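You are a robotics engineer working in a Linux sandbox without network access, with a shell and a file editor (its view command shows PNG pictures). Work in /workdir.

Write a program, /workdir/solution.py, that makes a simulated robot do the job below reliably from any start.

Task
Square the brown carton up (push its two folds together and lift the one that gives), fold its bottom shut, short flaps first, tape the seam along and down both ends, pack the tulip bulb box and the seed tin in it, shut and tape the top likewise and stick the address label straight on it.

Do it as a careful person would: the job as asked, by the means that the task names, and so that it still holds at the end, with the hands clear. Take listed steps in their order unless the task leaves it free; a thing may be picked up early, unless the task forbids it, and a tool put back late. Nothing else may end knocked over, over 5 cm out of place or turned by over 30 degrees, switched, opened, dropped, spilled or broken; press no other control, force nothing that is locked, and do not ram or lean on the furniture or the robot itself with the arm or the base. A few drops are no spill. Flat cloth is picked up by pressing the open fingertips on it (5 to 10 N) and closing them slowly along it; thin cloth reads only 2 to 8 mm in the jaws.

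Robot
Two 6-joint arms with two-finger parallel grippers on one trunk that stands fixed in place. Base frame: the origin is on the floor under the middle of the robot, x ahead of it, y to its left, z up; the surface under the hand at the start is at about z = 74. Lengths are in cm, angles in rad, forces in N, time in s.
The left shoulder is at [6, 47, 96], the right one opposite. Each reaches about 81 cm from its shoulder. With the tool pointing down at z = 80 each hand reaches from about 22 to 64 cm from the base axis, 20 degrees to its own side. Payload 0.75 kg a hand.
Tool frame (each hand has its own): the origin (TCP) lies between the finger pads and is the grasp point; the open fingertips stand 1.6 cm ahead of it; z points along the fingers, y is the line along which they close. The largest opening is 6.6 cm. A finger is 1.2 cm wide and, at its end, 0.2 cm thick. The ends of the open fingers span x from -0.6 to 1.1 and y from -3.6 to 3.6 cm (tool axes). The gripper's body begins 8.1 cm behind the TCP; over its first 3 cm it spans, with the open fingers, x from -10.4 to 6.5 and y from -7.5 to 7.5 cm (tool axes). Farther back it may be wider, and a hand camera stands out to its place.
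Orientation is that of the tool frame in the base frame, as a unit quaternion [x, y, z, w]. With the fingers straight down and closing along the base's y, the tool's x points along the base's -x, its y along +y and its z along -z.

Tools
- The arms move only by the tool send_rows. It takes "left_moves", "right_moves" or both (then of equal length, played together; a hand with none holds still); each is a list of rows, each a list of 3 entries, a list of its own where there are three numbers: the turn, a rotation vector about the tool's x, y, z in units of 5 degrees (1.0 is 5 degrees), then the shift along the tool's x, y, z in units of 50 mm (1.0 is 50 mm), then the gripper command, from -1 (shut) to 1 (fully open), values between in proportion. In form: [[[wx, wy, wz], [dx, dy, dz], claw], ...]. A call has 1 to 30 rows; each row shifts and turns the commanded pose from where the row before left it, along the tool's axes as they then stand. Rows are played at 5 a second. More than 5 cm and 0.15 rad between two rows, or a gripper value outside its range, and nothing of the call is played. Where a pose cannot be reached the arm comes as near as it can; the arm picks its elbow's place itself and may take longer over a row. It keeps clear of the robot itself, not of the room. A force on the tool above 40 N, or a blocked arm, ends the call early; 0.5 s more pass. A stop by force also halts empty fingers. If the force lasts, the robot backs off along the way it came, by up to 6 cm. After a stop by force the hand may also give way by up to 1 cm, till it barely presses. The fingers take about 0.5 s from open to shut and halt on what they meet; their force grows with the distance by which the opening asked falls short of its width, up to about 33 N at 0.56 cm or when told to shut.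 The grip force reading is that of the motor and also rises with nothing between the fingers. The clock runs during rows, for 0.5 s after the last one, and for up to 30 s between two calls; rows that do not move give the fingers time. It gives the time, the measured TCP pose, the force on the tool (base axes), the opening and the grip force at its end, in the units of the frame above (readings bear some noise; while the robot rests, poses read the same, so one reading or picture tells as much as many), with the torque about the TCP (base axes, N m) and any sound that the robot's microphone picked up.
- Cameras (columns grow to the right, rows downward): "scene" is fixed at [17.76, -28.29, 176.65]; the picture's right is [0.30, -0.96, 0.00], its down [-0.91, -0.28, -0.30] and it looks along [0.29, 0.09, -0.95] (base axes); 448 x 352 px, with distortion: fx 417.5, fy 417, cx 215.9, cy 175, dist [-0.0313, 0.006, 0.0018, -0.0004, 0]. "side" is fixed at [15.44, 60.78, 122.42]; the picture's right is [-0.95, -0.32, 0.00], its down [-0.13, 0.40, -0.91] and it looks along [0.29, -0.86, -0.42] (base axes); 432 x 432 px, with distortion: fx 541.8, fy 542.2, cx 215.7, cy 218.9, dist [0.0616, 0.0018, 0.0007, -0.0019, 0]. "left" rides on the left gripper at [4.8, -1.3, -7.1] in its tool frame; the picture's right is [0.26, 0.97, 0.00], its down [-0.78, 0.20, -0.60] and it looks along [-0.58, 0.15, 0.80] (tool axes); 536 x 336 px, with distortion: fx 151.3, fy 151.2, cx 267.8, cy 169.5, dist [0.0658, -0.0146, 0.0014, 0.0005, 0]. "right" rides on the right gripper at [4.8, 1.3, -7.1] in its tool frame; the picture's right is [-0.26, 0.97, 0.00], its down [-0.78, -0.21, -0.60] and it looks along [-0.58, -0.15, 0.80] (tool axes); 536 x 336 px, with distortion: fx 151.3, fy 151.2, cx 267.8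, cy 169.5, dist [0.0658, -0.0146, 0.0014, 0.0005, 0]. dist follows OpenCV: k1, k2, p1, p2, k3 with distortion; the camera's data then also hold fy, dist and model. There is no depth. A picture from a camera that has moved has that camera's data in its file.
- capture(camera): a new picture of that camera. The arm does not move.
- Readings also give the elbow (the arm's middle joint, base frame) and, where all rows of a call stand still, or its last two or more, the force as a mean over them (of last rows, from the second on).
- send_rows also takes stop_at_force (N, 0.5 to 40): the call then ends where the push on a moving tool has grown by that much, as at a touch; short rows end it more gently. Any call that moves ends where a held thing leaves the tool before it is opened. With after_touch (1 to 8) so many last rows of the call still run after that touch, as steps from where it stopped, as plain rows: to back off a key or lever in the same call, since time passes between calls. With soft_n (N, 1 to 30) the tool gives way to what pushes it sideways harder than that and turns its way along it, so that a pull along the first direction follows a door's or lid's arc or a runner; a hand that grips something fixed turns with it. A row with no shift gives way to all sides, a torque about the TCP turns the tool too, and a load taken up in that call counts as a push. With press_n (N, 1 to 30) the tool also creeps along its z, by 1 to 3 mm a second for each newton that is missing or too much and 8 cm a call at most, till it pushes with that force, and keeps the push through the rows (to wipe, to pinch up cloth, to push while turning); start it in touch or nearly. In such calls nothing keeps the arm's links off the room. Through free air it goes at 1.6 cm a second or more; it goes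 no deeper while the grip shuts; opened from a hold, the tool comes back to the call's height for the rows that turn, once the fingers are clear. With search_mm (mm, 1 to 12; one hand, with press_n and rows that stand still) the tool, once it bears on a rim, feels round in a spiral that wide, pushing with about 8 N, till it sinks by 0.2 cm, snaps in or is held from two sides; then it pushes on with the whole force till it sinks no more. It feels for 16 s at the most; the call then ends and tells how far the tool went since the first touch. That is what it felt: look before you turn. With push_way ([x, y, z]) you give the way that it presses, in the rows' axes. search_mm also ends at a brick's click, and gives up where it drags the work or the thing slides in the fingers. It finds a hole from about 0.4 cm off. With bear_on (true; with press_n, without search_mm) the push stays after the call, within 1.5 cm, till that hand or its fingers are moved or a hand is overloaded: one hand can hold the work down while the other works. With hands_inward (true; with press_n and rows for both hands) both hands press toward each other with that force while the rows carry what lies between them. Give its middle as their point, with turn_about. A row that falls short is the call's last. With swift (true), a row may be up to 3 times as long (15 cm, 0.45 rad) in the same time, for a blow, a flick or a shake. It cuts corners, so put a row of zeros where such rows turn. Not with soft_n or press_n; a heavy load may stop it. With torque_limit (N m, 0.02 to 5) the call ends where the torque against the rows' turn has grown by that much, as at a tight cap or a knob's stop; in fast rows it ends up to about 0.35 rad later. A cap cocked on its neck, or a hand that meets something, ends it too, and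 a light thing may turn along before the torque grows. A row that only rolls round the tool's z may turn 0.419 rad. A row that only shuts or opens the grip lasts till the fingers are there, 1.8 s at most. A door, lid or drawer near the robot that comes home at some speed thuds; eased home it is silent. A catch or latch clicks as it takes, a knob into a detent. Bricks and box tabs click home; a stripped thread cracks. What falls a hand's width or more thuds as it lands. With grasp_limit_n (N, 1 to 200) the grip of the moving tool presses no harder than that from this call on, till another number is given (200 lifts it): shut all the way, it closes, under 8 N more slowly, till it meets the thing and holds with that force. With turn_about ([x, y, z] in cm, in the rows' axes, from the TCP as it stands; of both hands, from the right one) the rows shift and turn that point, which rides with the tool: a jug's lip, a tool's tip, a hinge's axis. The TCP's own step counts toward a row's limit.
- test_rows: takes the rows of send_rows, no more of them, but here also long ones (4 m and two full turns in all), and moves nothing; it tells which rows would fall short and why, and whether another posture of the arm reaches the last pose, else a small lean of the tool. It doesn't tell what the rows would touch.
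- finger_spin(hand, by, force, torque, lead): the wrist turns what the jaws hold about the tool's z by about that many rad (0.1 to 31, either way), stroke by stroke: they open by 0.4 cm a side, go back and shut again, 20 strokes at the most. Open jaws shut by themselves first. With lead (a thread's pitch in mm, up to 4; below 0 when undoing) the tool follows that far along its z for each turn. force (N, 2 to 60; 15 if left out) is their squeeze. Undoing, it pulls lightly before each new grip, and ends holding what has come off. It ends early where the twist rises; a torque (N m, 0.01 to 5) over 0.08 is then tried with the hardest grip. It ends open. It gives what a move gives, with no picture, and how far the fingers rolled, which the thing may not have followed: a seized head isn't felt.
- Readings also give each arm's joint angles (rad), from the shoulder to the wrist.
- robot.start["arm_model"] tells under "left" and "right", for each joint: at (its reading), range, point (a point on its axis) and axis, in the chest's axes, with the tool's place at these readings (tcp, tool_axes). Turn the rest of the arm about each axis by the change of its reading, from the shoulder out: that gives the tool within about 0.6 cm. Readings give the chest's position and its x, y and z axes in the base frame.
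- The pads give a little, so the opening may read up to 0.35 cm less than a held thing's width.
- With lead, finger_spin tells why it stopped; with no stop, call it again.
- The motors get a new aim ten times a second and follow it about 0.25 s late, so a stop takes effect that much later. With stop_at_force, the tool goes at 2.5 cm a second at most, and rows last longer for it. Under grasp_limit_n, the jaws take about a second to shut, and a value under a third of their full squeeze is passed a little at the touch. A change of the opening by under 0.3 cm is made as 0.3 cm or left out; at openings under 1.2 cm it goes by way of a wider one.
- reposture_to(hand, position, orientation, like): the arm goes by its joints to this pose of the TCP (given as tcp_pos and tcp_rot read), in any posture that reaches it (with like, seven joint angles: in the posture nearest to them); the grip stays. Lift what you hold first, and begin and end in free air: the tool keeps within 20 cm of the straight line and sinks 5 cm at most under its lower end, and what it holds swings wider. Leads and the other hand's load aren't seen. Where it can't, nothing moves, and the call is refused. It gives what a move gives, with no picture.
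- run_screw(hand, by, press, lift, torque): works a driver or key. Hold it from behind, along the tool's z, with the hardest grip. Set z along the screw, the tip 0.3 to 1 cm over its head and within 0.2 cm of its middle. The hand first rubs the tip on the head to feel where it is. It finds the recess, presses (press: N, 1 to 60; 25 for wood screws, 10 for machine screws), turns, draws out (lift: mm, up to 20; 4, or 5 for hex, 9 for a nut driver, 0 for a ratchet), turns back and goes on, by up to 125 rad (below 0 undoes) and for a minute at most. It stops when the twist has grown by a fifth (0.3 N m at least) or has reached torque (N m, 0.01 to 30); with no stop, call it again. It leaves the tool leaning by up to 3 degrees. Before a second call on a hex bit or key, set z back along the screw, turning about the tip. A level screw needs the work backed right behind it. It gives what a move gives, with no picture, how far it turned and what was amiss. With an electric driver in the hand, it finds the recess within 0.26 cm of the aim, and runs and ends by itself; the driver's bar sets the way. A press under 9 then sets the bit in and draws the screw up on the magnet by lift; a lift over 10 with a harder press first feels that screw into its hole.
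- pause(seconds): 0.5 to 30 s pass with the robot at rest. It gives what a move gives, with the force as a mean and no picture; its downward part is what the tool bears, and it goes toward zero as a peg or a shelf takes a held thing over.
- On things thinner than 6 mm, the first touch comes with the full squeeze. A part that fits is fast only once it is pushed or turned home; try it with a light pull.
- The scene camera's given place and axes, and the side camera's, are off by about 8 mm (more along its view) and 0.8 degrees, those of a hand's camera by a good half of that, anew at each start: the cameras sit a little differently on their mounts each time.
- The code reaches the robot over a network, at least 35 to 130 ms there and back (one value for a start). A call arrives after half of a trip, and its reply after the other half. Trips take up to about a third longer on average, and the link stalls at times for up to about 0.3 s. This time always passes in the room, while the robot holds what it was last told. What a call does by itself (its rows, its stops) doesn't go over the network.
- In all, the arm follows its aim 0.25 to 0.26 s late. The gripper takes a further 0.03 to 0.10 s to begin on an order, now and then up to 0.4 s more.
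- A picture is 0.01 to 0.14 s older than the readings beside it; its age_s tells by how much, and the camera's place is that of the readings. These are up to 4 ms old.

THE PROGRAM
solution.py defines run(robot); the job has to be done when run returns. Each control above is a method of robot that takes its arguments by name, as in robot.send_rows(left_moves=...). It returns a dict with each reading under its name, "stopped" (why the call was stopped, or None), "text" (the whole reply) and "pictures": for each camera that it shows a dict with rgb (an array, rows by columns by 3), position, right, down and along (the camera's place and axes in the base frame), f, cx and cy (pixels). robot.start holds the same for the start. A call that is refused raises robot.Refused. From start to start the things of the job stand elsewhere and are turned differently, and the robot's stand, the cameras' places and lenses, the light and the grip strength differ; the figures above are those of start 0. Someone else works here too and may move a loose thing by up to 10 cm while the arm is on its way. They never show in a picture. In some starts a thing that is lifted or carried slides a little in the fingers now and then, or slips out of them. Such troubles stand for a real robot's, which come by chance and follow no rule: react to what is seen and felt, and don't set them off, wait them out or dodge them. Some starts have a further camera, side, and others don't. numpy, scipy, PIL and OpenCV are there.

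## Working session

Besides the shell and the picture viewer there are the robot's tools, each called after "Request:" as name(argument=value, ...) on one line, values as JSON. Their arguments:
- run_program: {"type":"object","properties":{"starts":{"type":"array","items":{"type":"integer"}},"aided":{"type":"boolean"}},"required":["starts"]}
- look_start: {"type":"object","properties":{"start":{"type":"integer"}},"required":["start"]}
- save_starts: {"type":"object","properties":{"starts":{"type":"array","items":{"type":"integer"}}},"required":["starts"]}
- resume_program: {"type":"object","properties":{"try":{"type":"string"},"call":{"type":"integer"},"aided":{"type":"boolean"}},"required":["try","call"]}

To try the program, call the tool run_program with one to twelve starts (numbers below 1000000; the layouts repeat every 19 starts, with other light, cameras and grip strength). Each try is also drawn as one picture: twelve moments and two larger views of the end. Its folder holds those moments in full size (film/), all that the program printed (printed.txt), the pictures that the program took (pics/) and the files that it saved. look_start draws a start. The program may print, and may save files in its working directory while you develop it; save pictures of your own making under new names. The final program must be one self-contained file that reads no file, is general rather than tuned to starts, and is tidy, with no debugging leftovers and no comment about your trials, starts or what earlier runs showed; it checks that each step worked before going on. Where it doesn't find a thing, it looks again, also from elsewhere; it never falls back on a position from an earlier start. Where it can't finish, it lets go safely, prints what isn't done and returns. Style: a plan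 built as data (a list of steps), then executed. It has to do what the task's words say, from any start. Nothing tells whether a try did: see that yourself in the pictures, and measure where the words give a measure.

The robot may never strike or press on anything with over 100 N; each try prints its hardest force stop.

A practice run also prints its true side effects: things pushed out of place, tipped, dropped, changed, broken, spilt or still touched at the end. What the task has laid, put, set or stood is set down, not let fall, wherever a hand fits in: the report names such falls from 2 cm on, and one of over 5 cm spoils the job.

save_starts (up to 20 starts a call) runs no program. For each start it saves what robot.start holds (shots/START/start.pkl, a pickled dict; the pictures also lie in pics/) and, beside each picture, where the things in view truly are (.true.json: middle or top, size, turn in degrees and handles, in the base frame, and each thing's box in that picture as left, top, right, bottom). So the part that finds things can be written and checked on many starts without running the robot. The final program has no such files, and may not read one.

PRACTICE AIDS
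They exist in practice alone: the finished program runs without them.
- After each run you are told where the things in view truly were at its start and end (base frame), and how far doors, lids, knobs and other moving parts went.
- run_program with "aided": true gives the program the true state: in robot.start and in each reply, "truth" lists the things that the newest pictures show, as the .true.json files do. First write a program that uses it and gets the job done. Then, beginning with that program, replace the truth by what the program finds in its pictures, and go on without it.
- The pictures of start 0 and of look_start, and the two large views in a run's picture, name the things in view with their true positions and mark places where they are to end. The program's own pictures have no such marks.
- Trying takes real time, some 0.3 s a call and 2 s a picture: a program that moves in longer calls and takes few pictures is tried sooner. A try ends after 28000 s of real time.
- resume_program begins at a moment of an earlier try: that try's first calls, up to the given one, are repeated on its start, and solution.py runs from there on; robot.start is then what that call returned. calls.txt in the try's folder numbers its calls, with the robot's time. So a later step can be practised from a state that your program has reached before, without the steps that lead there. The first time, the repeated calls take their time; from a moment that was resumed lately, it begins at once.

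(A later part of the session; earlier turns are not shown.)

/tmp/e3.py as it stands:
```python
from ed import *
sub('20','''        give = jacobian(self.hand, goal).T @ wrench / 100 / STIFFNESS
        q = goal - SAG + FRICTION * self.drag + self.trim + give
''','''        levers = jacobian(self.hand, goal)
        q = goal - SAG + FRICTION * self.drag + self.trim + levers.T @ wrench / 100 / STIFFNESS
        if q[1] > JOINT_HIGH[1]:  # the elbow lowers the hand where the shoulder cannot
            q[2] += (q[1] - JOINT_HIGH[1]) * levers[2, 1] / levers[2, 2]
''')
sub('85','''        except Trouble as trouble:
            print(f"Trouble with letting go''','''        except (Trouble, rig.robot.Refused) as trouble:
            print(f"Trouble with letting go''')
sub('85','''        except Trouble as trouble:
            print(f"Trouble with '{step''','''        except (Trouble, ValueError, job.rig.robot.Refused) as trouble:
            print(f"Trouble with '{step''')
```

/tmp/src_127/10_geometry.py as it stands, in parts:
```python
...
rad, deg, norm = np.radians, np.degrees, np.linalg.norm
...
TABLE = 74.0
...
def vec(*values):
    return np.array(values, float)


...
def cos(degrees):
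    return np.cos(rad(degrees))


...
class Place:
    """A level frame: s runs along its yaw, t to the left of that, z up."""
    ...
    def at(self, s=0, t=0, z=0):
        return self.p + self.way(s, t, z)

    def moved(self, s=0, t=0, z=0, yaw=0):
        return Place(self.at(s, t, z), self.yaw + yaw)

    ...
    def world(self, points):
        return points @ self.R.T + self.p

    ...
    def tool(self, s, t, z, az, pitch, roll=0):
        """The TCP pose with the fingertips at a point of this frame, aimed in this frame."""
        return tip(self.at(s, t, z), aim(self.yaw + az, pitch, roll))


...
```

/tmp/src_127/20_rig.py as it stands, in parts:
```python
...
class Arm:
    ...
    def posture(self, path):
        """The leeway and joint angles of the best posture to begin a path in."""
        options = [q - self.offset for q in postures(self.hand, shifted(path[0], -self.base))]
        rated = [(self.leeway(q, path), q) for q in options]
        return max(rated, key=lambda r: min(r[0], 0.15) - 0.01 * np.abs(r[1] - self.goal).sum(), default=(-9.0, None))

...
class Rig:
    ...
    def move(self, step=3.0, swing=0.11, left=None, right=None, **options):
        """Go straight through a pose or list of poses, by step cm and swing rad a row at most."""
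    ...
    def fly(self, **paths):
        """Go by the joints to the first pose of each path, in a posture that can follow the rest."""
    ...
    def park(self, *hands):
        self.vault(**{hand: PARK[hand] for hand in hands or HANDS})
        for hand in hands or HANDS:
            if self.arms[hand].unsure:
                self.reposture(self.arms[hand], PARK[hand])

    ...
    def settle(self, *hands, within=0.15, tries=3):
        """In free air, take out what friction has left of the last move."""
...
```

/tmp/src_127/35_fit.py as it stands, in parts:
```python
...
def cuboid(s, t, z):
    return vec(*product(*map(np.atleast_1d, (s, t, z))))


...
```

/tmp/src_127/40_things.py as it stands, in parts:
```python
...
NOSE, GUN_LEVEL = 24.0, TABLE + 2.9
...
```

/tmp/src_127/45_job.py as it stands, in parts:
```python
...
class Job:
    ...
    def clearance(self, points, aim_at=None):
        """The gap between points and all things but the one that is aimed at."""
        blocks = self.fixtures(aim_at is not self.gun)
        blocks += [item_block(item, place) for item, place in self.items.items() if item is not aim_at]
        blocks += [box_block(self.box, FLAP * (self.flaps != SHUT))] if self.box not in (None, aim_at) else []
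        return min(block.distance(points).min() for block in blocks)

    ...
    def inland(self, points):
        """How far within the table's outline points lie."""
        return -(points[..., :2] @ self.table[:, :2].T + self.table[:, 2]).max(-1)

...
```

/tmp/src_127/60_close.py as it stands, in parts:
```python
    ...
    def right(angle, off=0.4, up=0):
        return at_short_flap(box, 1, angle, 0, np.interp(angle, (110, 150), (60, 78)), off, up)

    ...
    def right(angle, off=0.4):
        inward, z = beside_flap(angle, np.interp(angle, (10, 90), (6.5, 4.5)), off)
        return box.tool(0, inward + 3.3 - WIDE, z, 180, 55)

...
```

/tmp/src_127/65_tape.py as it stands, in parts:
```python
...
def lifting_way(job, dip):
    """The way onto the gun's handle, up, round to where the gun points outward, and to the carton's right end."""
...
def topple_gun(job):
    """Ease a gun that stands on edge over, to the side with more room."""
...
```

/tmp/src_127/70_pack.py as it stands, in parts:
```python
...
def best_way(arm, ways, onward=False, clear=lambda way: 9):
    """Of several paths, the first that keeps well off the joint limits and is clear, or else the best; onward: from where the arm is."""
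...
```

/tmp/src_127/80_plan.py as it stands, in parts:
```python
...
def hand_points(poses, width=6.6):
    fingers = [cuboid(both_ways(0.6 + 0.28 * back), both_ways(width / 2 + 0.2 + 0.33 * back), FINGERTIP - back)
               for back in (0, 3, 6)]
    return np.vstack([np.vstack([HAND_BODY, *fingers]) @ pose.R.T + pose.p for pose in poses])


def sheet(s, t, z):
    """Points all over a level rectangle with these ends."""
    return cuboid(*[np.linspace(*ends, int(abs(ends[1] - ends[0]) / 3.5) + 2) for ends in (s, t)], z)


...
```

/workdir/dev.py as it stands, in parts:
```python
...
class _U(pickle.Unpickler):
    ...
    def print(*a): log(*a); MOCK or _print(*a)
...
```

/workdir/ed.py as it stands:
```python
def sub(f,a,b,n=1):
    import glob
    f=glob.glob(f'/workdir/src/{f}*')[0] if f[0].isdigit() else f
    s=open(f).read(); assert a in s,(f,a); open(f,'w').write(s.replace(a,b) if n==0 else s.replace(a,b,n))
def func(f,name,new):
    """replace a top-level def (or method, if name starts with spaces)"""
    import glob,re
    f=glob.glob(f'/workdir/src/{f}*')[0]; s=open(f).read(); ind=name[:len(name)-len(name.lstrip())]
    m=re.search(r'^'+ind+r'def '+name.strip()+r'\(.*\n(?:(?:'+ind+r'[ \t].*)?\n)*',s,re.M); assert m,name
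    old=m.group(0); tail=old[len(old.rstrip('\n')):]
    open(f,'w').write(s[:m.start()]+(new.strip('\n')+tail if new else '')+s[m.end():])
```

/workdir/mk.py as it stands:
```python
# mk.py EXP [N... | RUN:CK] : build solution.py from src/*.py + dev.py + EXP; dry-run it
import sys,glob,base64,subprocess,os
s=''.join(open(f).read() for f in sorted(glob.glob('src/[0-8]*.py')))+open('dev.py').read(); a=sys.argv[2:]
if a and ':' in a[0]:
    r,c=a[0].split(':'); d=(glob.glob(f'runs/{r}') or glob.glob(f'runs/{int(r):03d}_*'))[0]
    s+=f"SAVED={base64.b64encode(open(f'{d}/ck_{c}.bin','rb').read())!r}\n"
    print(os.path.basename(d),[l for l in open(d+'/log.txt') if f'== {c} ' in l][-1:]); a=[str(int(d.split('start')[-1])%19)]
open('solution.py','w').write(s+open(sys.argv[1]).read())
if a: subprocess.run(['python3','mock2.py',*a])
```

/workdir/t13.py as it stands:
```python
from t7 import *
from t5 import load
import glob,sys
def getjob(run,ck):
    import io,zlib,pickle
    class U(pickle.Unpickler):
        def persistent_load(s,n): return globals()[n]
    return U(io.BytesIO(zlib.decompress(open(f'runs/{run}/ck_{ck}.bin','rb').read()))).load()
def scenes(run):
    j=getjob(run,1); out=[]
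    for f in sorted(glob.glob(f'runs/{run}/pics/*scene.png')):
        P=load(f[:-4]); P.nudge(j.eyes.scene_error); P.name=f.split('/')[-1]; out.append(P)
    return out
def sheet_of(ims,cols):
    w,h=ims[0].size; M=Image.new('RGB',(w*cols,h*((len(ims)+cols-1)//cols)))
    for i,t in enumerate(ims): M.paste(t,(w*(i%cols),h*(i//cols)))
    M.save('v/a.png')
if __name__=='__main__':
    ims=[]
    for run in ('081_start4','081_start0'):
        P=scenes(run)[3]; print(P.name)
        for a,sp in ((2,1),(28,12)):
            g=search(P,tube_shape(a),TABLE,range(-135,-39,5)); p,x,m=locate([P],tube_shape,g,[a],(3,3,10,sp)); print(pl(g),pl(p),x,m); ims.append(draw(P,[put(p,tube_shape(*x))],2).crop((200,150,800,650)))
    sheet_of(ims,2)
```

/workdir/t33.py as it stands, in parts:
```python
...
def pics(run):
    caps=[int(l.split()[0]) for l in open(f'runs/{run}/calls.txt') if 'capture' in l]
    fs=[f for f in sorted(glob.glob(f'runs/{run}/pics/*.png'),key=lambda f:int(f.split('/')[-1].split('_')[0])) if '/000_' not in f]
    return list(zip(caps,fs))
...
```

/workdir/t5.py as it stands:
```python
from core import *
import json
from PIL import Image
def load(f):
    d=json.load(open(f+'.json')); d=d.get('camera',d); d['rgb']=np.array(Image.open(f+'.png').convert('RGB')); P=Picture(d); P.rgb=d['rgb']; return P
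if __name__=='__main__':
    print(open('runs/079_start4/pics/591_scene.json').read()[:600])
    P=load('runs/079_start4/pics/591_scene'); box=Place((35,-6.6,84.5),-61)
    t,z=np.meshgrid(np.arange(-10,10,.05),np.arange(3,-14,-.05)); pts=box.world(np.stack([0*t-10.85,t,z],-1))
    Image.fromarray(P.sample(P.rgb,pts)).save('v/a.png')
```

View /workdir/v/a.png

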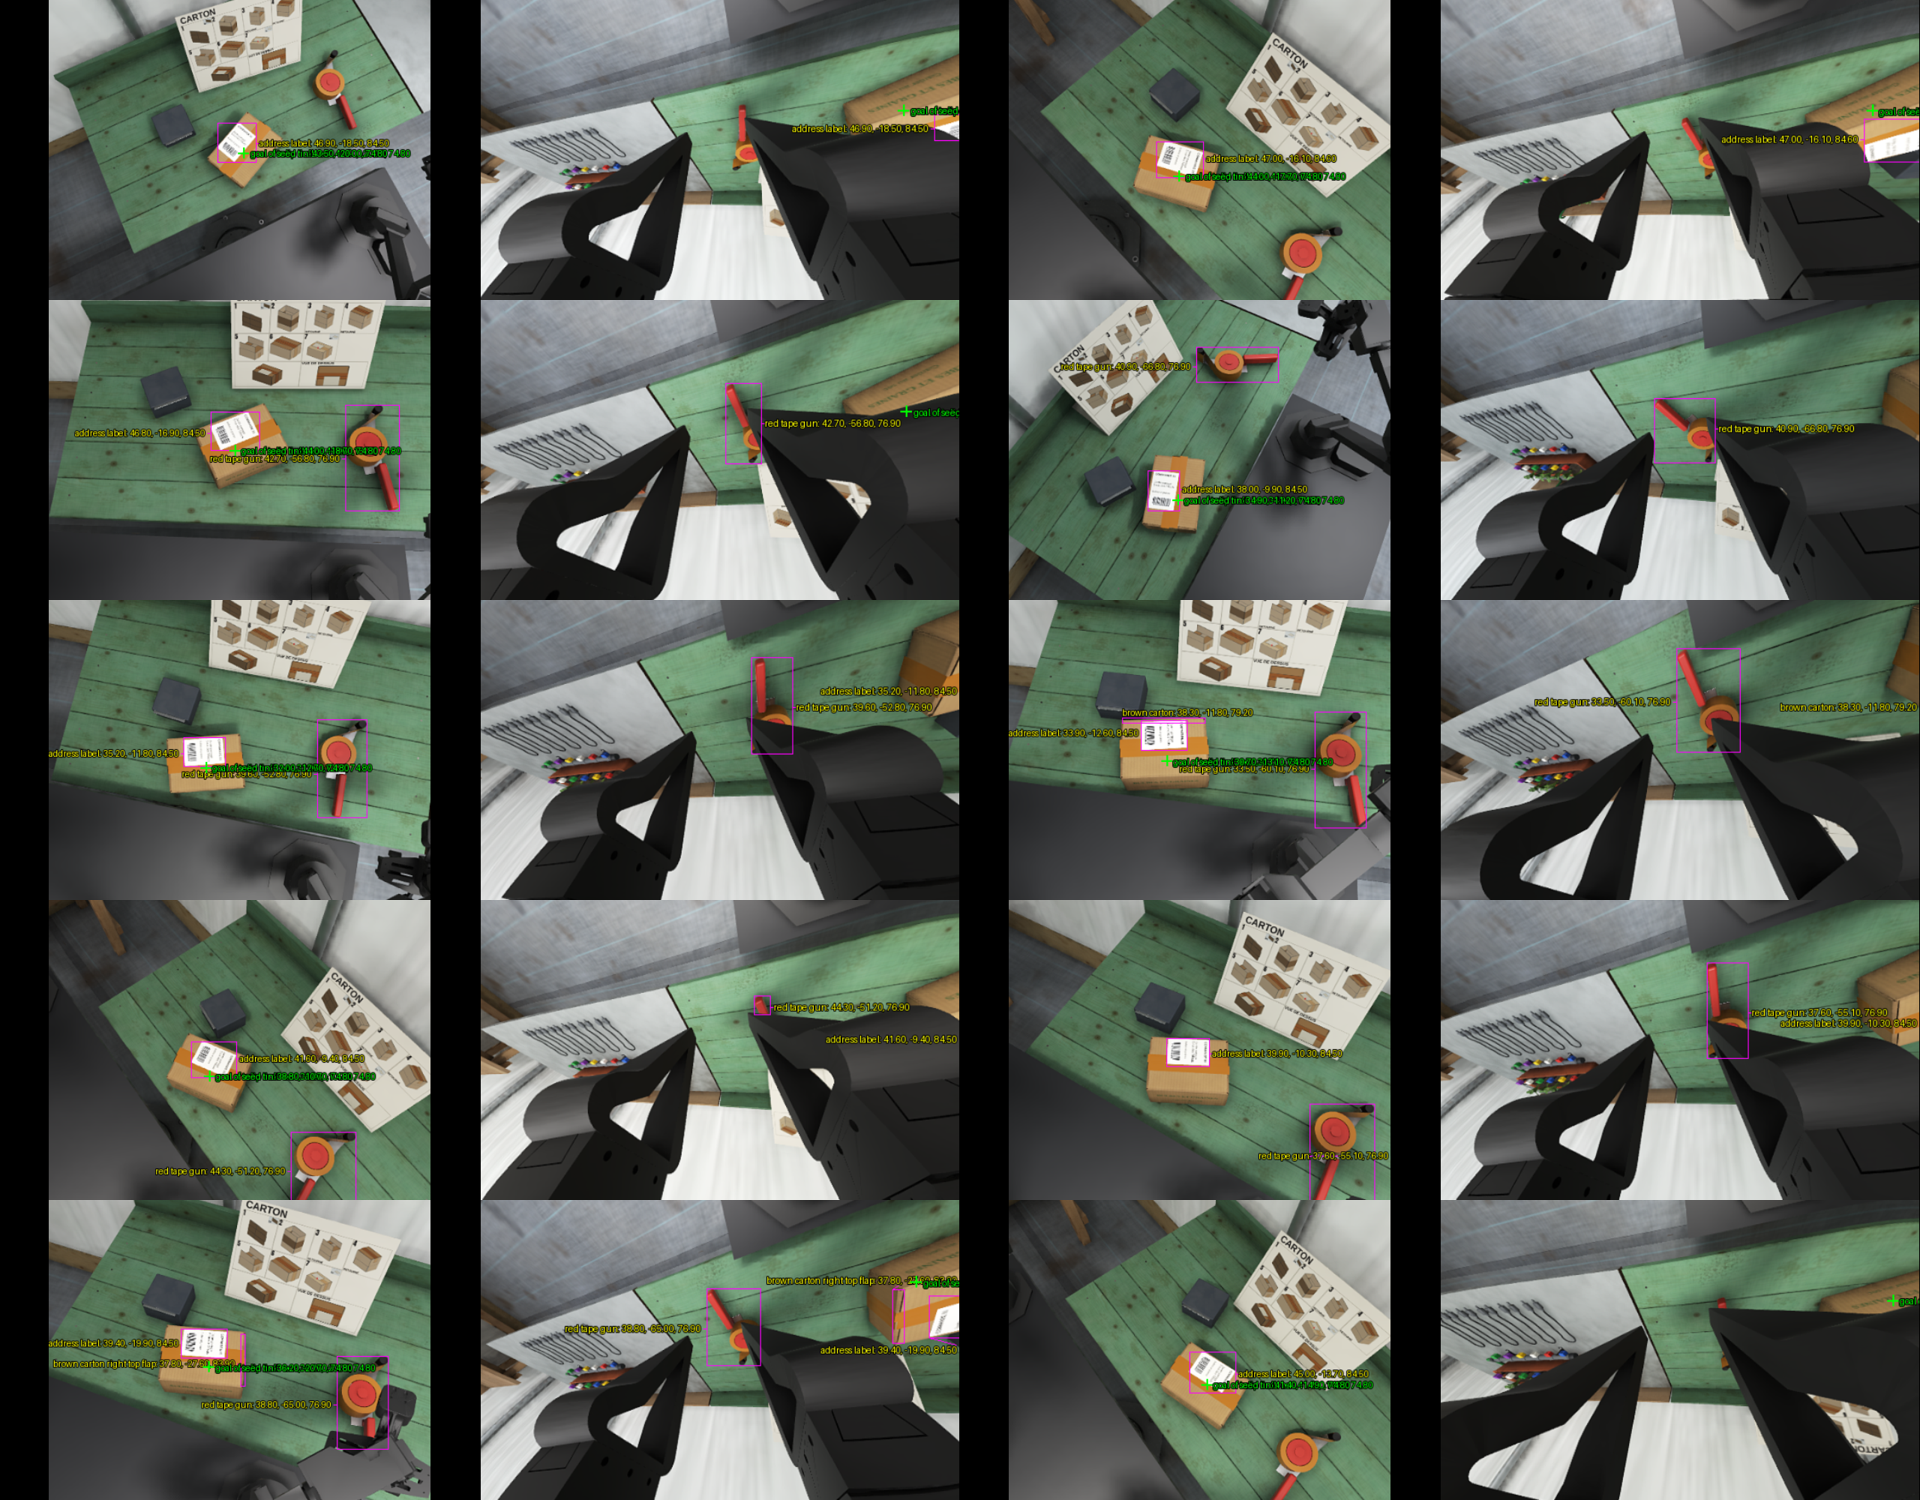

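```bash
cd /workdir && cat src/60_close.py && cat e2.py e3.py
```

```text
# ---------------------------------------------------------------- folding an end shut

def beside_flap(angle, radius, off):
    """How far inward and up from its crease a point lies that is off the outside of a bent flap."""
    return radius * sin(angle) - off * cos(angle), radius * cos(angle) + off * sin(angle)


def at_short_flap(box, side, angle, az, pitch, off=0.4, up=0):
    inward, z = beside_flap(angle, np.interp(angle, (30, 75, 135, 160), (6.3, 4.0, 3.5, 3.3)), off)
    return box.tool(side * (LONG - inward), 0, z - 0.4 + up, 90 + 90 * side + az, pitch, 90 * side)


def at_far_flap(box, angle, off=0.5, back=0):
    inward, z = beside_flap(angle, np.interp(angle, (30, 90), (6.2, 5.5)), off)
    flat = np.interp(angle, (30, 85), (0, 1))  # at first, the finger's shank keeps off the flap's corner
    pose = box.tool(-5.2 - back, WIDE - inward, z, 14 * flat - 41, 26, -13 * flat)
    return shifted(pose, 3.4 * pose.R[:, 1])


def across_seam(box):
    return box.tool(6.6, -1, 0.4, -35, 28)


def round_gun(box):
    return box.tool(5.5, 9.5, 0.4, -18, 28)


def beside_seam(box):
    pose = box.tool(1, 5.7, 0.4, -42, 28)
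    return shifted(pose, -box.way(np.clip(stretch("left", pose) - 57.5, 0, 4)))


def crease_short_flaps(job):
    """Fold both short flaps in at once, so that the pushes cancel; the spread fingertips keep the walls square."""
    rig, box = job.rig, job.box

    def hand(side, angle, off=0.5, up=0):
        inward, z = beside_flap(angle, np.interp(angle, (60, 96), (6.2, 4.6)), off)
        return box.tool(side * (LONG - inward), 0, z - 0.4 + up, 90 + 90 * side, 60)

    def go(*stages, push=0, **options):
        rig.move(left=[hand(-1, *stage) for stage in stages], right=[hand(1, *stage) for stage in stages],
                 push={"left": box.way(push), "right": box.way(-push)}, **options)

    rig.left.grip = rig.right.grip = 1
    rig.fly(**{name: [hand(side, 0, 3, 8), hand(side, 0, 2), hand(side, 96)] for name, side in zip(HANDS, (-1, 1))})
    go((0, 2))
    rig.settle(*HANDS)
    go((0, 0.8), step=1.3)
    go((16,), push=3, step=1)
    go((32,), (48,), push=2.5, step=1)
    job.trace("box")
    go((64,), (80,), (96,), step=1, hold=5)
    job.trace("box")
    go((60, 1), (40, 2.5, 2), (0, 4, 10), step=2)


def pin_short_flaps(job):
    """Overbend the right short flap, hold the left one, and wedge the right fingers between their tips."""
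    rig, box = job.rig, job.box

    def left(angle, off=0.4, up=0):
        return at_short_flap(box, -1, angle, -25, np.interp(angle, (45, 100), (20, 25)), off, up)

    def right(angle, off=0.4, up=0):
        return at_short_flap(box, 1, angle, 0, np.interp(angle, (110, 150), (60, 78)), off, up)

    def wedge(z, roll=-90, s=0):
        return box.tool(s, -3.9, z, 180, 90, roll)

    def level():
        """The wedge with the flaps level: the narrower the jaws, the farther up the tapered fingers the flaps are."""
        return wedge(max(rig.right.width - 6.55, -2.45))

    def spread(z):
        """Open the jaws between the flaps' tips till they stall or the flaps lift the hand; give their width."""
        rig.jaws(right=grip_for(3.6))
        rig.move(right=wedge(z), step=1)
        rig.settle("right")
        height = rig.right.pose.p[2]
        for width in np.arange(3.92, 6.6, 0.32):
            before = rig.right.width
            rig.jaws(rows=1, right=grip_for(width))
            if rig.right.width - before < 0.17 or rig.right.pose.p[2] > height + 0.3:
                break
        job.trace("az", z, width, rig.right.width, rig.right.pose.p[2] - height)
        return rig.right.width

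    over = [wedge(9, 90, 5), wedge(9, 0, 5), wedge(9, -90, 5), wedge(5), wedge(2)]
    rig.left.grip = rig.right.grip = -1
    rig.fly(left=[left(45, 1, 8), left(100), at_far_flap(box, 0, 2.5, 12), at_far_flap(box, 90), across_seam(box), beside_seam(box)],
            right=[right(45, 1, 10), right(150), *over, wedge(-2)])
    rig.move(left=left(40, 1, 1), right=right(40, 1, 1))
    rig.settle(*HANDS, within=0.25)
    angles = range(60, 151, 15)
    rig.move(step=1, hold=15, push={"left": -7 * Z},
             left=[left(min(angle, 100)) for angle in angles], right=[right(angle) for angle in angles])
    rig.move(left=left(82), push={"left": -3 * Z})
    rig.move(right=[right(120), right(90, 1.5), right(70, 2, 1), *over], swing=0.14)
    rig.settle("right")
    expect(spread(-0.3) < 5.6 or spread(-1.1) < 5.9, "the fingers did not catch the short flaps")
    width = rig.right.width
    rig.jaws(rows=1, right=grip_for(width - 0.35))
    rig.jaws(rows=1, right=grip_for(width + 0.08))
    rig.move(right=level(), step=0.5, hold=1, push={"right": -4 * Z})
    for _ in range(3):
        above = rig.right.pose.p[2] - level().p[2]
        if above > 0.15:
            rig.move(right=shifted(rig.right.target, -min(above, 0.5) * Z), hold=1)
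    rig.move(right=level())
    expect(rig.right.pose.p[2] < level().p[2] + 0.8, "the short flaps did not go down")
    rig.move(left=[left(80, 1.2), shifted(left(80, 1.7), box.way(-8))], push={"left": 0 * Z})


def fold_far_flap(job):
    """One left finger folds the far long flap; the other then hooks the far wall."""
    rig, box = job.rig, job.box

    def lag():
        return box.R.T @ (rig.left.pose.p - rig.left.target.p)

    rig.move(left=[at_far_flap(box, 0, off, back) for off, back in ((2.5, 12), (2.5, 3), (2, 0))], grip={"left": 1})
    rig.settle("left")
    rig.move(left=at_far_flap(box, 0))
    job.flaps = STRAINED
    for angle in (20, 45, 70, 90):
        rig.move(left=at_far_flap(box, angle), right=rig.right.target, step=0.7,
                 push={"left": -9 * box.way(0, cos(angle), sin(angle)), "right": box.way(0, 5 * cos(angle), -4)})
        if lag()[1] > 0.9:  # a short flap that stands too high is in the way
            sink = np.clip(box.local(tip_of(rig.right.pose))[2] - max(rig.right.width - 7, -2.7), 0, 0.45)
            job.trace("az", angle, lag(), sink)
            rig.move(right=shifted(rig.right.target, -sink * Z), hold=4)
        if norm(lag()) > 2.8 or angle >= 70 and (norm(lag()) > 2 or lag()[2] < -1):
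            rig.move(left=rig.left.pose, step=1, push={"left": 0 * Z})
            rig.move(left=shifted(rig.left.target, box.way(-4, 0, 8)), step=1.5)
            raise Trouble("the far flap did not fold")
    job.flaps = AJAR
    rig.press(left=-13 * Z)
    rig.jaws(rows=2, right=-0.5)
    rig.move(right=[shifted(rig.right.target, box.way(*by)) for by in ((0, 0, 2), (0, -0.5, 5), (8, 0, 14))],
             step=1.5, push={"right": 0 * Z})


def catch_far_flap(job):
    """Press the folded far flap down again."""
    rig, way = job.rig, [at_far_flap(job.box, angle) for angle in (20, 45, 70, 90)]
    rig.left.grip = 1
    rig.fly(left=[shifted(way[0], 6 * Z), *way, across_seam(job.box), beside_seam(job.box)])
    rig.move(left=way, step=1, push={"left": -5 * Z})
    rig.press(left=-13 * Z)


def fold_near_flap(job, force):
    rig, box = job.rig, job.box

    def right(angle, off=0.4):
        inward, z = beside_flap(angle, np.interp(angle, (10, 90), (6.5, 4.5)), off)
        return box.tool(0, inward + 3.3 - WIDE, z, 180, 55)

    rig.right.grip = 1
    rig.fly(right=[shifted(right(0, 2), box.way(2, 0, 10)), right(0, 2), right(90)])
    rig.move(right=right(0, 2))
    rig.settle("right")
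    rig.move(right=right(0))
    hook = rig.left.target
    for angle in (20, 45, 70, 90):
        rig.move(left=hook, right=right(angle), step=0.7,
                 push={"left": box.way(0, -1.2 * force * cos(angle), -13), "right": force * box.way(0, cos(angle), -sin(angle))})
    rig.press(right=-14 * Z)


def shift_hold(rig, hand, way, force, grip=1):
    """Lift a hand off the carton, take it over the poses of way, and press it down at the last."""
    rig.press(rows=1, **{hand: 0 * Z})
    rig.move(grip={hand: grip}, **{hand: [shifted(pose, 2.3 * Z) for pose in (rig.arms[hand].target, *way)]})
    rig.settle(hand, within=0.25)
    rig.move(step=1, **{hand: way[-1]})
    rig.press(rows=3, **{hand: -force * Z})


def hand_over_flaps(job):
    """Hand over hand, till the left fingers hold both flaps near the right end."""
    rig, box = job.rig, job.box
    shift_hold(rig, "left", [box.tool(-6, 0, 0.4, -25, 26)], 15)
    shift_hold(rig, "right", [box.tool(9.7, 0.6, 0.4, 180, 50)], 14)
    shift_hold(rig, "left", [across_seam(box)], 20)
    rig.move(right=[shifted(rig.right.target, box.way(*by)) for by in ((0, 0, 2), (8, 0, 14))], push={"right": 0 * Z})
TRACE={'box'}
def run(robot): go(robot,19,21)
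TRACE={'box'}
DROPS={11:3,13:3}; LEFT=[None]
def _send(s,orders,o=Rig.send,**kw):
    a=s.right
    if 'right' in orders and a.grip==-1 and 1.8<a.width<2.8 and DROPS.get(FIRST) and len(orders)==1 and orders['right'][-1][1]==-1:
        if LEFT[0] is None: LEFT[0]=int(RNG.integers(4,62 if FIRST==11 else 30 if DROPS[13]==3 else 80))
        n=len(orders['right'])
        if n>=LEFT[0]:
            k=LEFT[0]; LEFT[0]=None; DROPS[FIRST]-=1; rows=orders['right'][:k]
            o(s,{'right':rows+[(rows[-1][0],0.2)]*3}); a.goal=a.q.copy()
            r=s.robot; r.pause(seconds=1.5); r.capture(camera='right'); r.capture(camera='scene'); g=r.all['red tape gun']
            log('DROP',FIRST,a.pose.p.round(),'->',g['handles'][0],g['yaw'],g['tilt'],g['foot_top_z'])
            raise Stopped('dropped')
        LEFT[0]-=n
    return o(s,orders,**kw)
Rig.send=_send
def run(robot):
    globals()['RNG']=np.random.default_rng(int(robot.start['left_tcp_pos'][0]*100))
    if MOCK: DROPS.clear()
    for i in (11,13): PLAN[i]=PLAN[i]._replace(tries=8)
    go(robot,0,14)
```

View /workdir/runs/127_start145/film.png

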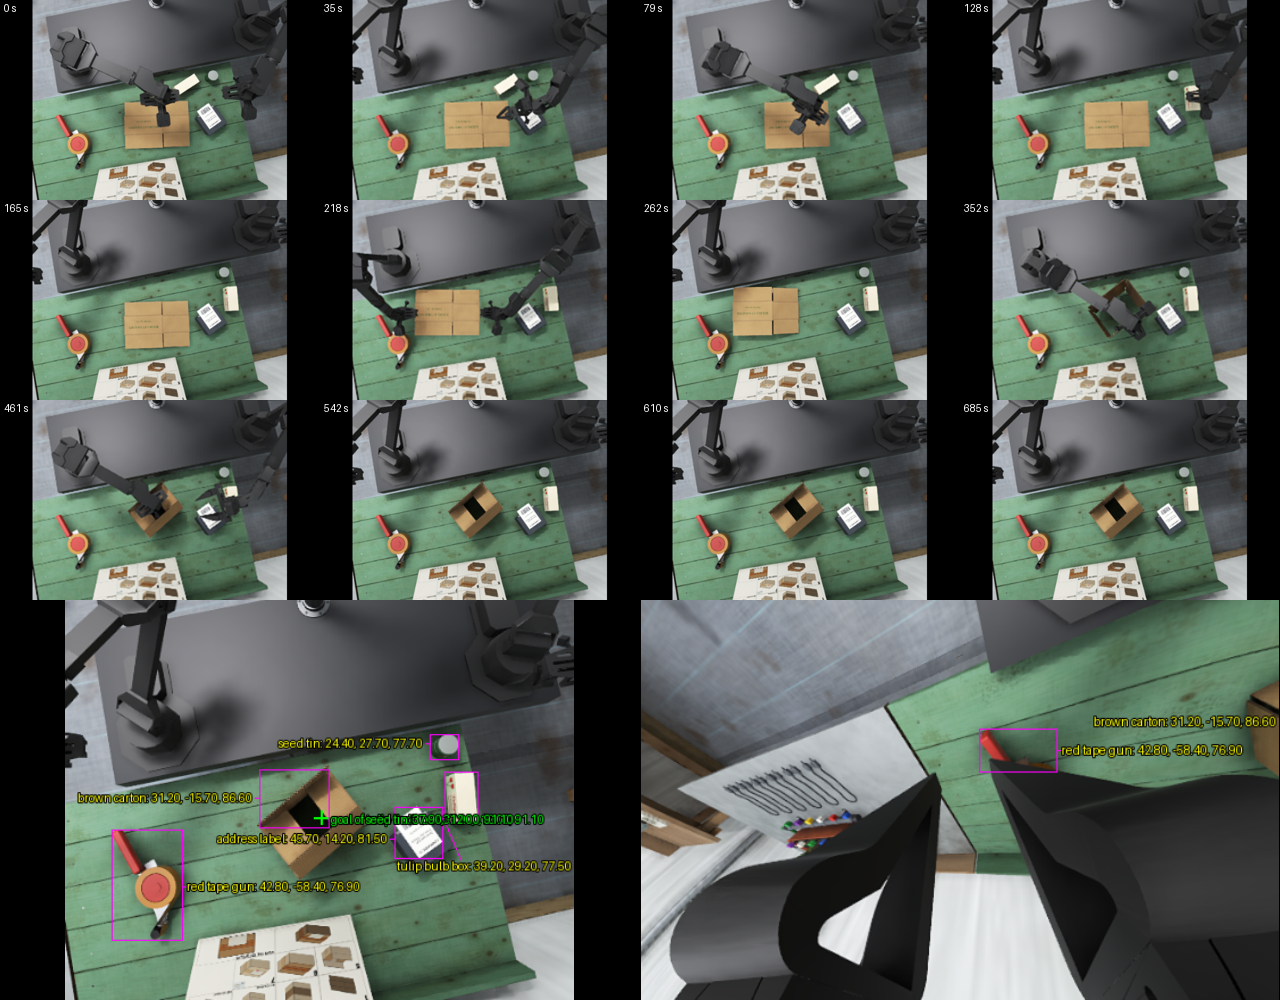

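```bash
cd /workdir && python3 -c "
from t33 import *
P=pics('127_start149')[-16:]
ims=[Image.open(f).convert('RGB').resize((400,280)) for c,f in P]
print([(c,f.split('_')[-1]) for c,f in P])
S=Image.new('RGB',(1600,1120))
for i,m in enumerate(ims): S.paste(m,(400*(i%4),280*(i//4)))
S.save('v/a.png')"; grep -h DROP runs/126_*/log.txt | sed 's/.*DROP//' | cut -c1-100
```

```text
[(304, 'scene.png'), (305, 'left.png'), (356, 'scene.png'), (359, 'right.png'), (369, 'scene.png'), (372, 'right.png'), (379, 'scene.png'), (382, 'right.png'), (392, 'scene.png'), (395, 'right.png'), (402, 'scene.png'), (405, 'right.png'), (415, 'scene.png'), (418, 'right.png'), (427, 'scene.png'), (430, 'right.png')]
 11 [ 38. -57. 110.] -> [35.4, -56.2, 107.5] 23.0 50 [86.6, 114.0]
 13 [ 41. -49. 102.] -> [29.5, -39.7, 76.1] 4.0 176 [72.7, 80.8]
 13 [ 41. -45. 114.] -> [35.1, -50.4, 108.4] -135.0 117 [85.1, 115.1]
 13 [ 37. -50. 110.] -> [33.1, -51.8, 106.8] 27.0 80 [82.0, 113.2]
 13 [ 46. -40. 120.] -> [44.4, -23.2, 89.3] -85.0 90 [68.2, 96.5]
 13 [ 45. -51. 100.] -> [32.5, -62.2, 77.2] 26.0 90 [67.6, 90.3]
 13 [ 45. -41. 119.] -> [40.4, -25.5, 89.5] -67.0 90 [68.0, 96.8]
 13 [ 44. -42. 108.] -> [45.4, -23.7, 76.9] -141.0 0 [74.0, 79.8]
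 13 [ 41. -36. 108.] -> [50.4, -16.1, 76.9] -144.0 0 [74.0, 79.8]
 11 [ 43. -32. 119.] -> [46.9, -62.1, 107.1] 19.0 65 [83.5, 113.8]
 11 [ 40. -55. 108.] -> [40.1, -30.1, 76.1] -52.0 174 [72.5, 81.0]
 11 [ 49. -62. 110.] -> [47.8, -62.0, 107.6] -160.0 121 [84.8, 114.3]
 13 [ 46. -43. 118.] -> [49.8, -41.2, 90.8] -92.0 90 [67.1, 98.3]
 13 [ 49. -50. 115.] -> [37.4, -26.6, 77.2] -63.0 90 [67.6, 90.3]
 13 [ 34. -47. 108.] -> [47.1, -31.7, 76.1] -95.0 176 [72.7, 80.8]
 11 [ 38. -55. 108.] -> [29.0, -56.5, 76.9] 11.0 0 [74.0, 79.8]
 11 [ 45. -49. 108.] -> [24.2, -40.1, 76.9] -49.0 0 [74.0, 79.8]
 11 [ 39. -49. 109.] -> [24.4, -40.0, 76.9] -50.0 0 [74.0, 79.8]
 11 [ 45. -46. 103.] -> [43.0, -35.8, 103.4] -58.0 101 [78.6, 110.0]
```

View /workdir/v/a.png

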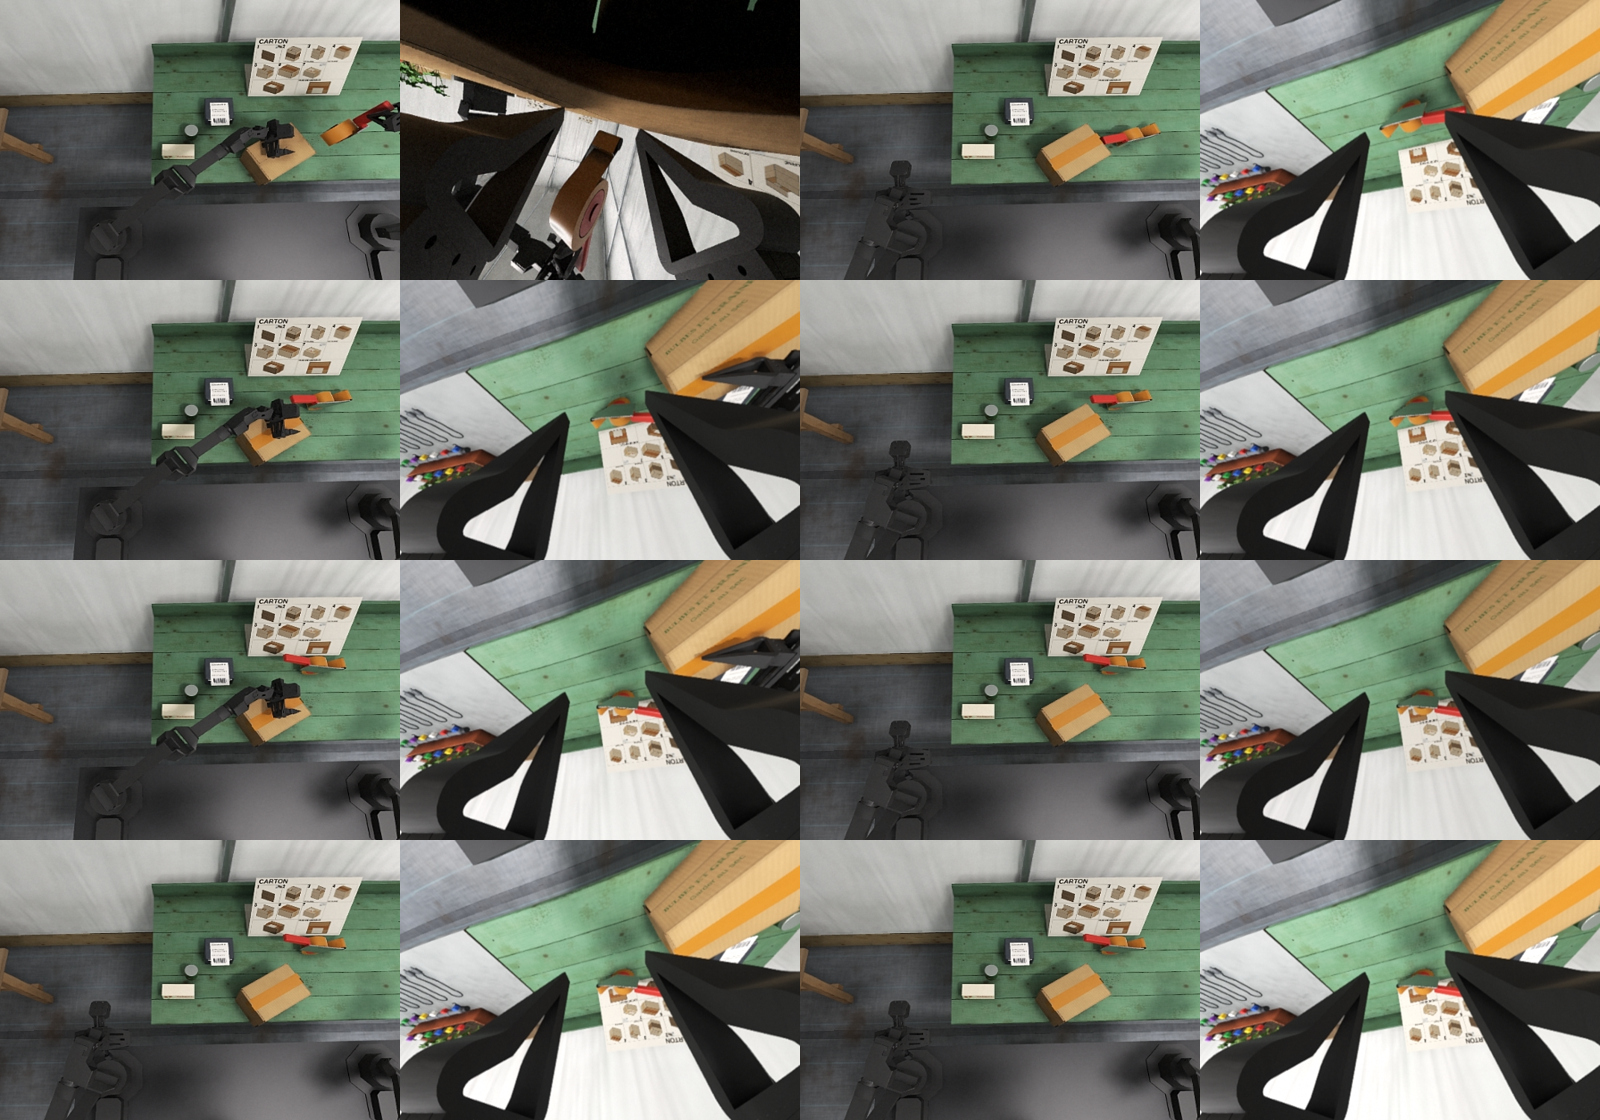

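```bash
cd /workdir && grep -n "def best_way" -A22 src/*.py | cut -d- -f3- ; grep -n "^class Place" -A48 src/10_geometry.py | cut -d- -f2-; grep -n "def aim" -A6 src/10_geometry.py; grep -n "def stretch" -A5 src/10_geometry.py; cat mock_extra.py | head -50; cat guns.json | head -c 600
```

```text
src/70_pack.py:108:def best_way(arm, ways, onward=False, clear=lambda way: 9):
    """Of several paths, the first that keeps well off the joint limits and is clear, or else the best; onward: from where the arm is."""
    rated = []
    for way in ways:
        leeway = arm.leeway(arm.goal, [arm.target, *way]) if onward else arm.posture(way)[0]
        rated.append((min(leeway, 0.12 * (clear(way) - 1)), way))
        if rated[-1][0] > 0.12:
            break
    return max(rated, key=lambda r: r[0])[1]


def over_item(item, place, up=0, tilt=0, lean=0):
    """The TCP pose at the top of an item that tilts toward the shoulder; the fingers also lean along the item."""
    R = turn(np.cross(heading(azimuth(place.p - SHOULDER["left"])), Z), tilt)
    return Pose(place.at(z=up) + (item.height - 0.02 * lean) * R[:, 2], R @ aim(place.yaw, 90 - lean))


def grasps(item, place):
    """The item's place, turned to each way in which the fingers can take it."""
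    outward = azimuth(place.p - SHOULDER["left"])
    if item.oblong:
        return sorted((place, place.moved(yaw=180)), key=lambda turned: abs(wrap(turned.yaw - outward)))
    return [Place(place.p, outward + by) for by in (0, 45, -45, 90, -90, 135, -135)]
119:class Place:
    """A level frame: s runs along its yaw, t to the left of that, z up."""

    def __init__(self, p, yaw):
        self.p, self.yaw, self.R = vec(*p), yaw, turn(Z, yaw)

    def way(self, s=0, t=0, z=0):
        return self.R @ vec(s, t, z)

    def at(self, s=0, t=0, z=0):
        return self.p + self.way(s, t, z)

    def moved(self, s=0, t=0, z=0, yaw=0):
        return Place(self.at(s, t, z), self.yaw + yaw)

    def toward(self, other, share):
        return Place(self.p + share * (other.p - self.p), self.yaw + share * wrap(other.yaw - self.yaw))

    def local(self, points):
        return (points - self.p) @ self.R

    def world(self, points):
        return points @ self.R.T + self.p

    def pose(self, pose):
        return Pose(self.world(pose.p), self.R @ pose.R)

    def tool(self, s, t, z, az, pitch, roll=0):
        """The TCP pose with the fingertips at a point of this frame, aimed in this frame."""
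        return tip(self.at(s, t, z), aim(self.yaw + az, pitch, roll))


# ---------------------------------------------------------------- kinematics

SHOULDER = {"left": vec(6, 47, 96), "right": vec(6, -47, 96)}
JOINT_SIGN = {"left": vec(-1, 1, 1, -1, 1, -1), "right": np.ones(6)}
JOINT_LOW = vec(-3.054, -1.815, 0.35, -3.054, -1.832, -3.054)
JOINT_HIGH = vec(3.054, 1.221, 2.84, 3.054, 2.199, 3.054)  # the elbow's limit keeps the wrist off the shoulder
UPPER_ARM, FOREARM, HAND = vec(5.955, 0, 30), 30.0, 20.0
REACH = 60.25  # from the shoulder to the wrist, with the elbow near its limit
STIFFNESS = vec(80, 320, 320, 60, 200, 11)  # N m / rad
FRICTION = rad(vec(0.1, 0.75, 0.55, 0.2, 0.25, 0.2))  # how far a joint rests short of its aim
SAG = rad(vec(0, 0.9, 0.5, 0, 0, 0))


def chain(hand, q):
    """The tool's pose and each joint's point and axis."""
    p, R, joints = SHOULDER[hand], np.eye(3), []
    links = (0 * X, UPPER_ARM, FOREARM * X, 0 * X, 0 * X, HAND * X)
86:def aim(az, pitch, roll=0.0):
87-    """Tool pointing along az, pitch below level; at roll 0 the jaws close level, bulky side up."""
88-    return turn(Z, az) @ turn(Y, 90 + pitch) @ turn(Z, roll)
89-
90-
91-def frame(z, x):
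92-    z = unit(z)
184:def stretch(hand, pose):
185-    return norm(pose.p - HAND * pose.R[:, 2] - SHOULDER[hand])
186-
187-
188-def postures(hand, pose):
189-    """Both sets of joint angles that give this pose, or nearly; none if it is well out of reach."""
def _ba(j,shade,place,*h):
    return 30,sum(it.length*it.width for it,p in j.items.items() if p.p[2]!=TABLE)
J.cover=_ba
J.find=lambda j,name,*a:(j.box.moved(t=3.4),0)
def _fb(j,near,flaps,lookouts=(),o=J.find_box):
    o(j,near,flaps)
    if os.environ.get('OFF') and not hasattr(j,'_o'): j._o=1; j.box=j.box.moved(*eval(os.environ['OFF']))
    return 0
J.find_box=_fb
{"0": [40.0, -61.4, -7.0], "1": [40.0, -63.4, 10.0], "2": [29.8, -53.1, -2], "3": [34.5, -53.9, 17], "4": [39.4, -52.2, 25], "5": [33.7, -59.8, 11.0], "6": [28.4, -55.6, -5.0], "7": [28.3, -53.4, 31], "8": [27.3, -56.6, 0], "9": [39.1, -54.9, 4], "10": [34.3, -51.2, 10], "11": [30.0, -68.4, 10.0], "12": [34.5, -60.4, 18], "13": [29.1, -63.6, 13], "14": [34.0, -70.8, 38], "15": [34.2, -48.0, -8], "16": [40.0, -58.4, 10.0], "17": [28.7, -56.1, 10], "18": [38.1, -51.6, 10.0]}
```

```bash
cd /workdir && cat > /tmp/p3.py <<'EOF'
from ed import *
func('65','topple_gun','''def topple_gun(job):
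    """Tip a gun that stands on edge over; the fingertips rise with the side of its roll, or they would only slide it."""
    rig, gun = job.rig, job.gun
    foot = gun.moved(12.6 * cos(job.gun_dip + 11), 0, TABLE - gun.p[2])

    def dislike(side):
        points = foot.world(sheet((-15, 11), (4 * side, 13 * side), 3))
        return norm(points.mean(0) - job.places["gun"].at(9)) / 5 - min(job.clearance(points, gun), job.inland(points).min() + 3, 3)

    def way(side, slew, pitch):
        return [foot.tool(0, side * t, z, side * 90 + slew, pitch) for t, z in ((-7, 20), (-6, 6), (0, 10), (5, 10.2), (3, 20))]

    ways = (way(side, *how) for side in sorted((1, -1), key=dislike) for how in product((0, 45, -45, 90, -90), (65, 88)))
    path = best_way(rig.right, ways, clear=lambda way: job.clearance(hand_points(way, 0), gun) + 1)
    rig.right.grip = -1
    rig.fly(right=path)
    rig.move(right=path[1])
    rig.settle("right", within=0.3)
    rig.move(right=path[2:], step=1)
    rig.park("right")
''')
EOF
PYTHONPATH=. python3 /tmp/p3.py; cat > t73.py <<'EOF'
from t13 import *
import sys
rng=np.random.default_rng(1); bad=0;n=0
J=[getjob(r,13) for r in ('126_start99','126_start104','126_start105','126_start110','126_start131','126_start115')]
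while n<90:
    j=J[n%6]; c=vec(rng.normal(40,7),rng.normal(-45,10),GUN_LEVEL); g=Place(c,rng.uniform(-180,180)).moved(-12)
    pts=g.world(cuboid((-6,0,6,12,18,24),0,0)); j.gun=g; j.gun_roll=int(rng.choice([0,180]))
    if j.clearance(pts,g)<1.5 or j.inland(c)<3: continue
    n+=1; w=lifting_way(j,52); l=j.rig.right.posture(w)[0]; cl=j.clearance(hand_points(w[:3]),g)
    if l<-0.1 or cl<0: bad+=1; print(g.p[:2].round(),round(g.yaw),j.gun_roll,'leeway',round(l,2),'clear',round(cl,1),'first3',round(j.rig.right.posture(w[:3])[0],2))
print(bad,n)
EOF
time python3 t73.py
```

```text
Traceback (most recent call last):
  File "/workdir/t73.py", line 4, in <module>
    J=[getjob(r,13) for r in ('126_start99','126_start104','126_start105','126_start110','126_start131','126_start115')]
       ~~~~~~^^^^^^
  File "/workdir/t13.py", line 8, in getjob
    return U(io.BytesIO(zlib.decompress(open(f'runs/{run}/ck_{ck}.bin','rb').read()))).load()
                                        ~~~~^^^^^^^^^^^^^^^^^^^^^^^^^^^^^^^^
FileNotFoundError: [Errno 2] No such file or directory: 'runs/126_start99/ck_13.bin'

real	0m0.377s
user	0m0.521s
sys	0m0.056s
```

```bash
cd /workdir && sed -i "s/for r in (.*)\]/for r in [d[5:] for d in sorted(glob.glob('runs\/122_*'))[:6]]]/" t73.py && time python3 t73.py
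```

```text
[ 25. -35.] -80 180 leeway 0.19 clear -0.1 first3 0.19
[ 28. -55.] 3 180 leeway -0.17 clear -0.2 first3 0.28
[ 27. -44.] 1 180 leeway -0.02 clear -0.2 first3 -0.01
[ 32. -47.] 38 180 leeway -0.22 clear 4.7 first3 0.41
[ 44. -56.] 163 0 leeway -0.11 clear 7.8 first3 -0.06
[ 31. -29.] -2 180 leeway -0.08 clear -1.9 first3 0.26
[ 44. -22.] -107 180 leeway 0.39 clear -2.3 first3 0.42
7 90
real	0m19.635s
user	0m19.792s
sys	0m0.024s
```

```bash
cd /workdir && sed -i 's/^DROPS={11:3,13:3}/DROPS={13:3}/; s/(rows\[-1\]\[0\],0.2)\]\*3/(rows[-1][0],1)]*5/; s/a.goal=a.q.copy()$/a.goal=a.q.copy(); a.grip=1/; s/LEFT\[0\]=int(RNG.integers(4,62 if FIRST==11 else 30 if DROPS\[13\]==3 else 80))/LEFT[0]=int(RNG.integers(2,12) if DROPS[13]==3 else RNG.integers(40,70))/' e3.py && python3 mk.py e3.py 4 | cut -c1-200
```

```text
4 calls 197 rows 1478 13s {'7.stand_carton r stand': 0.5}
```

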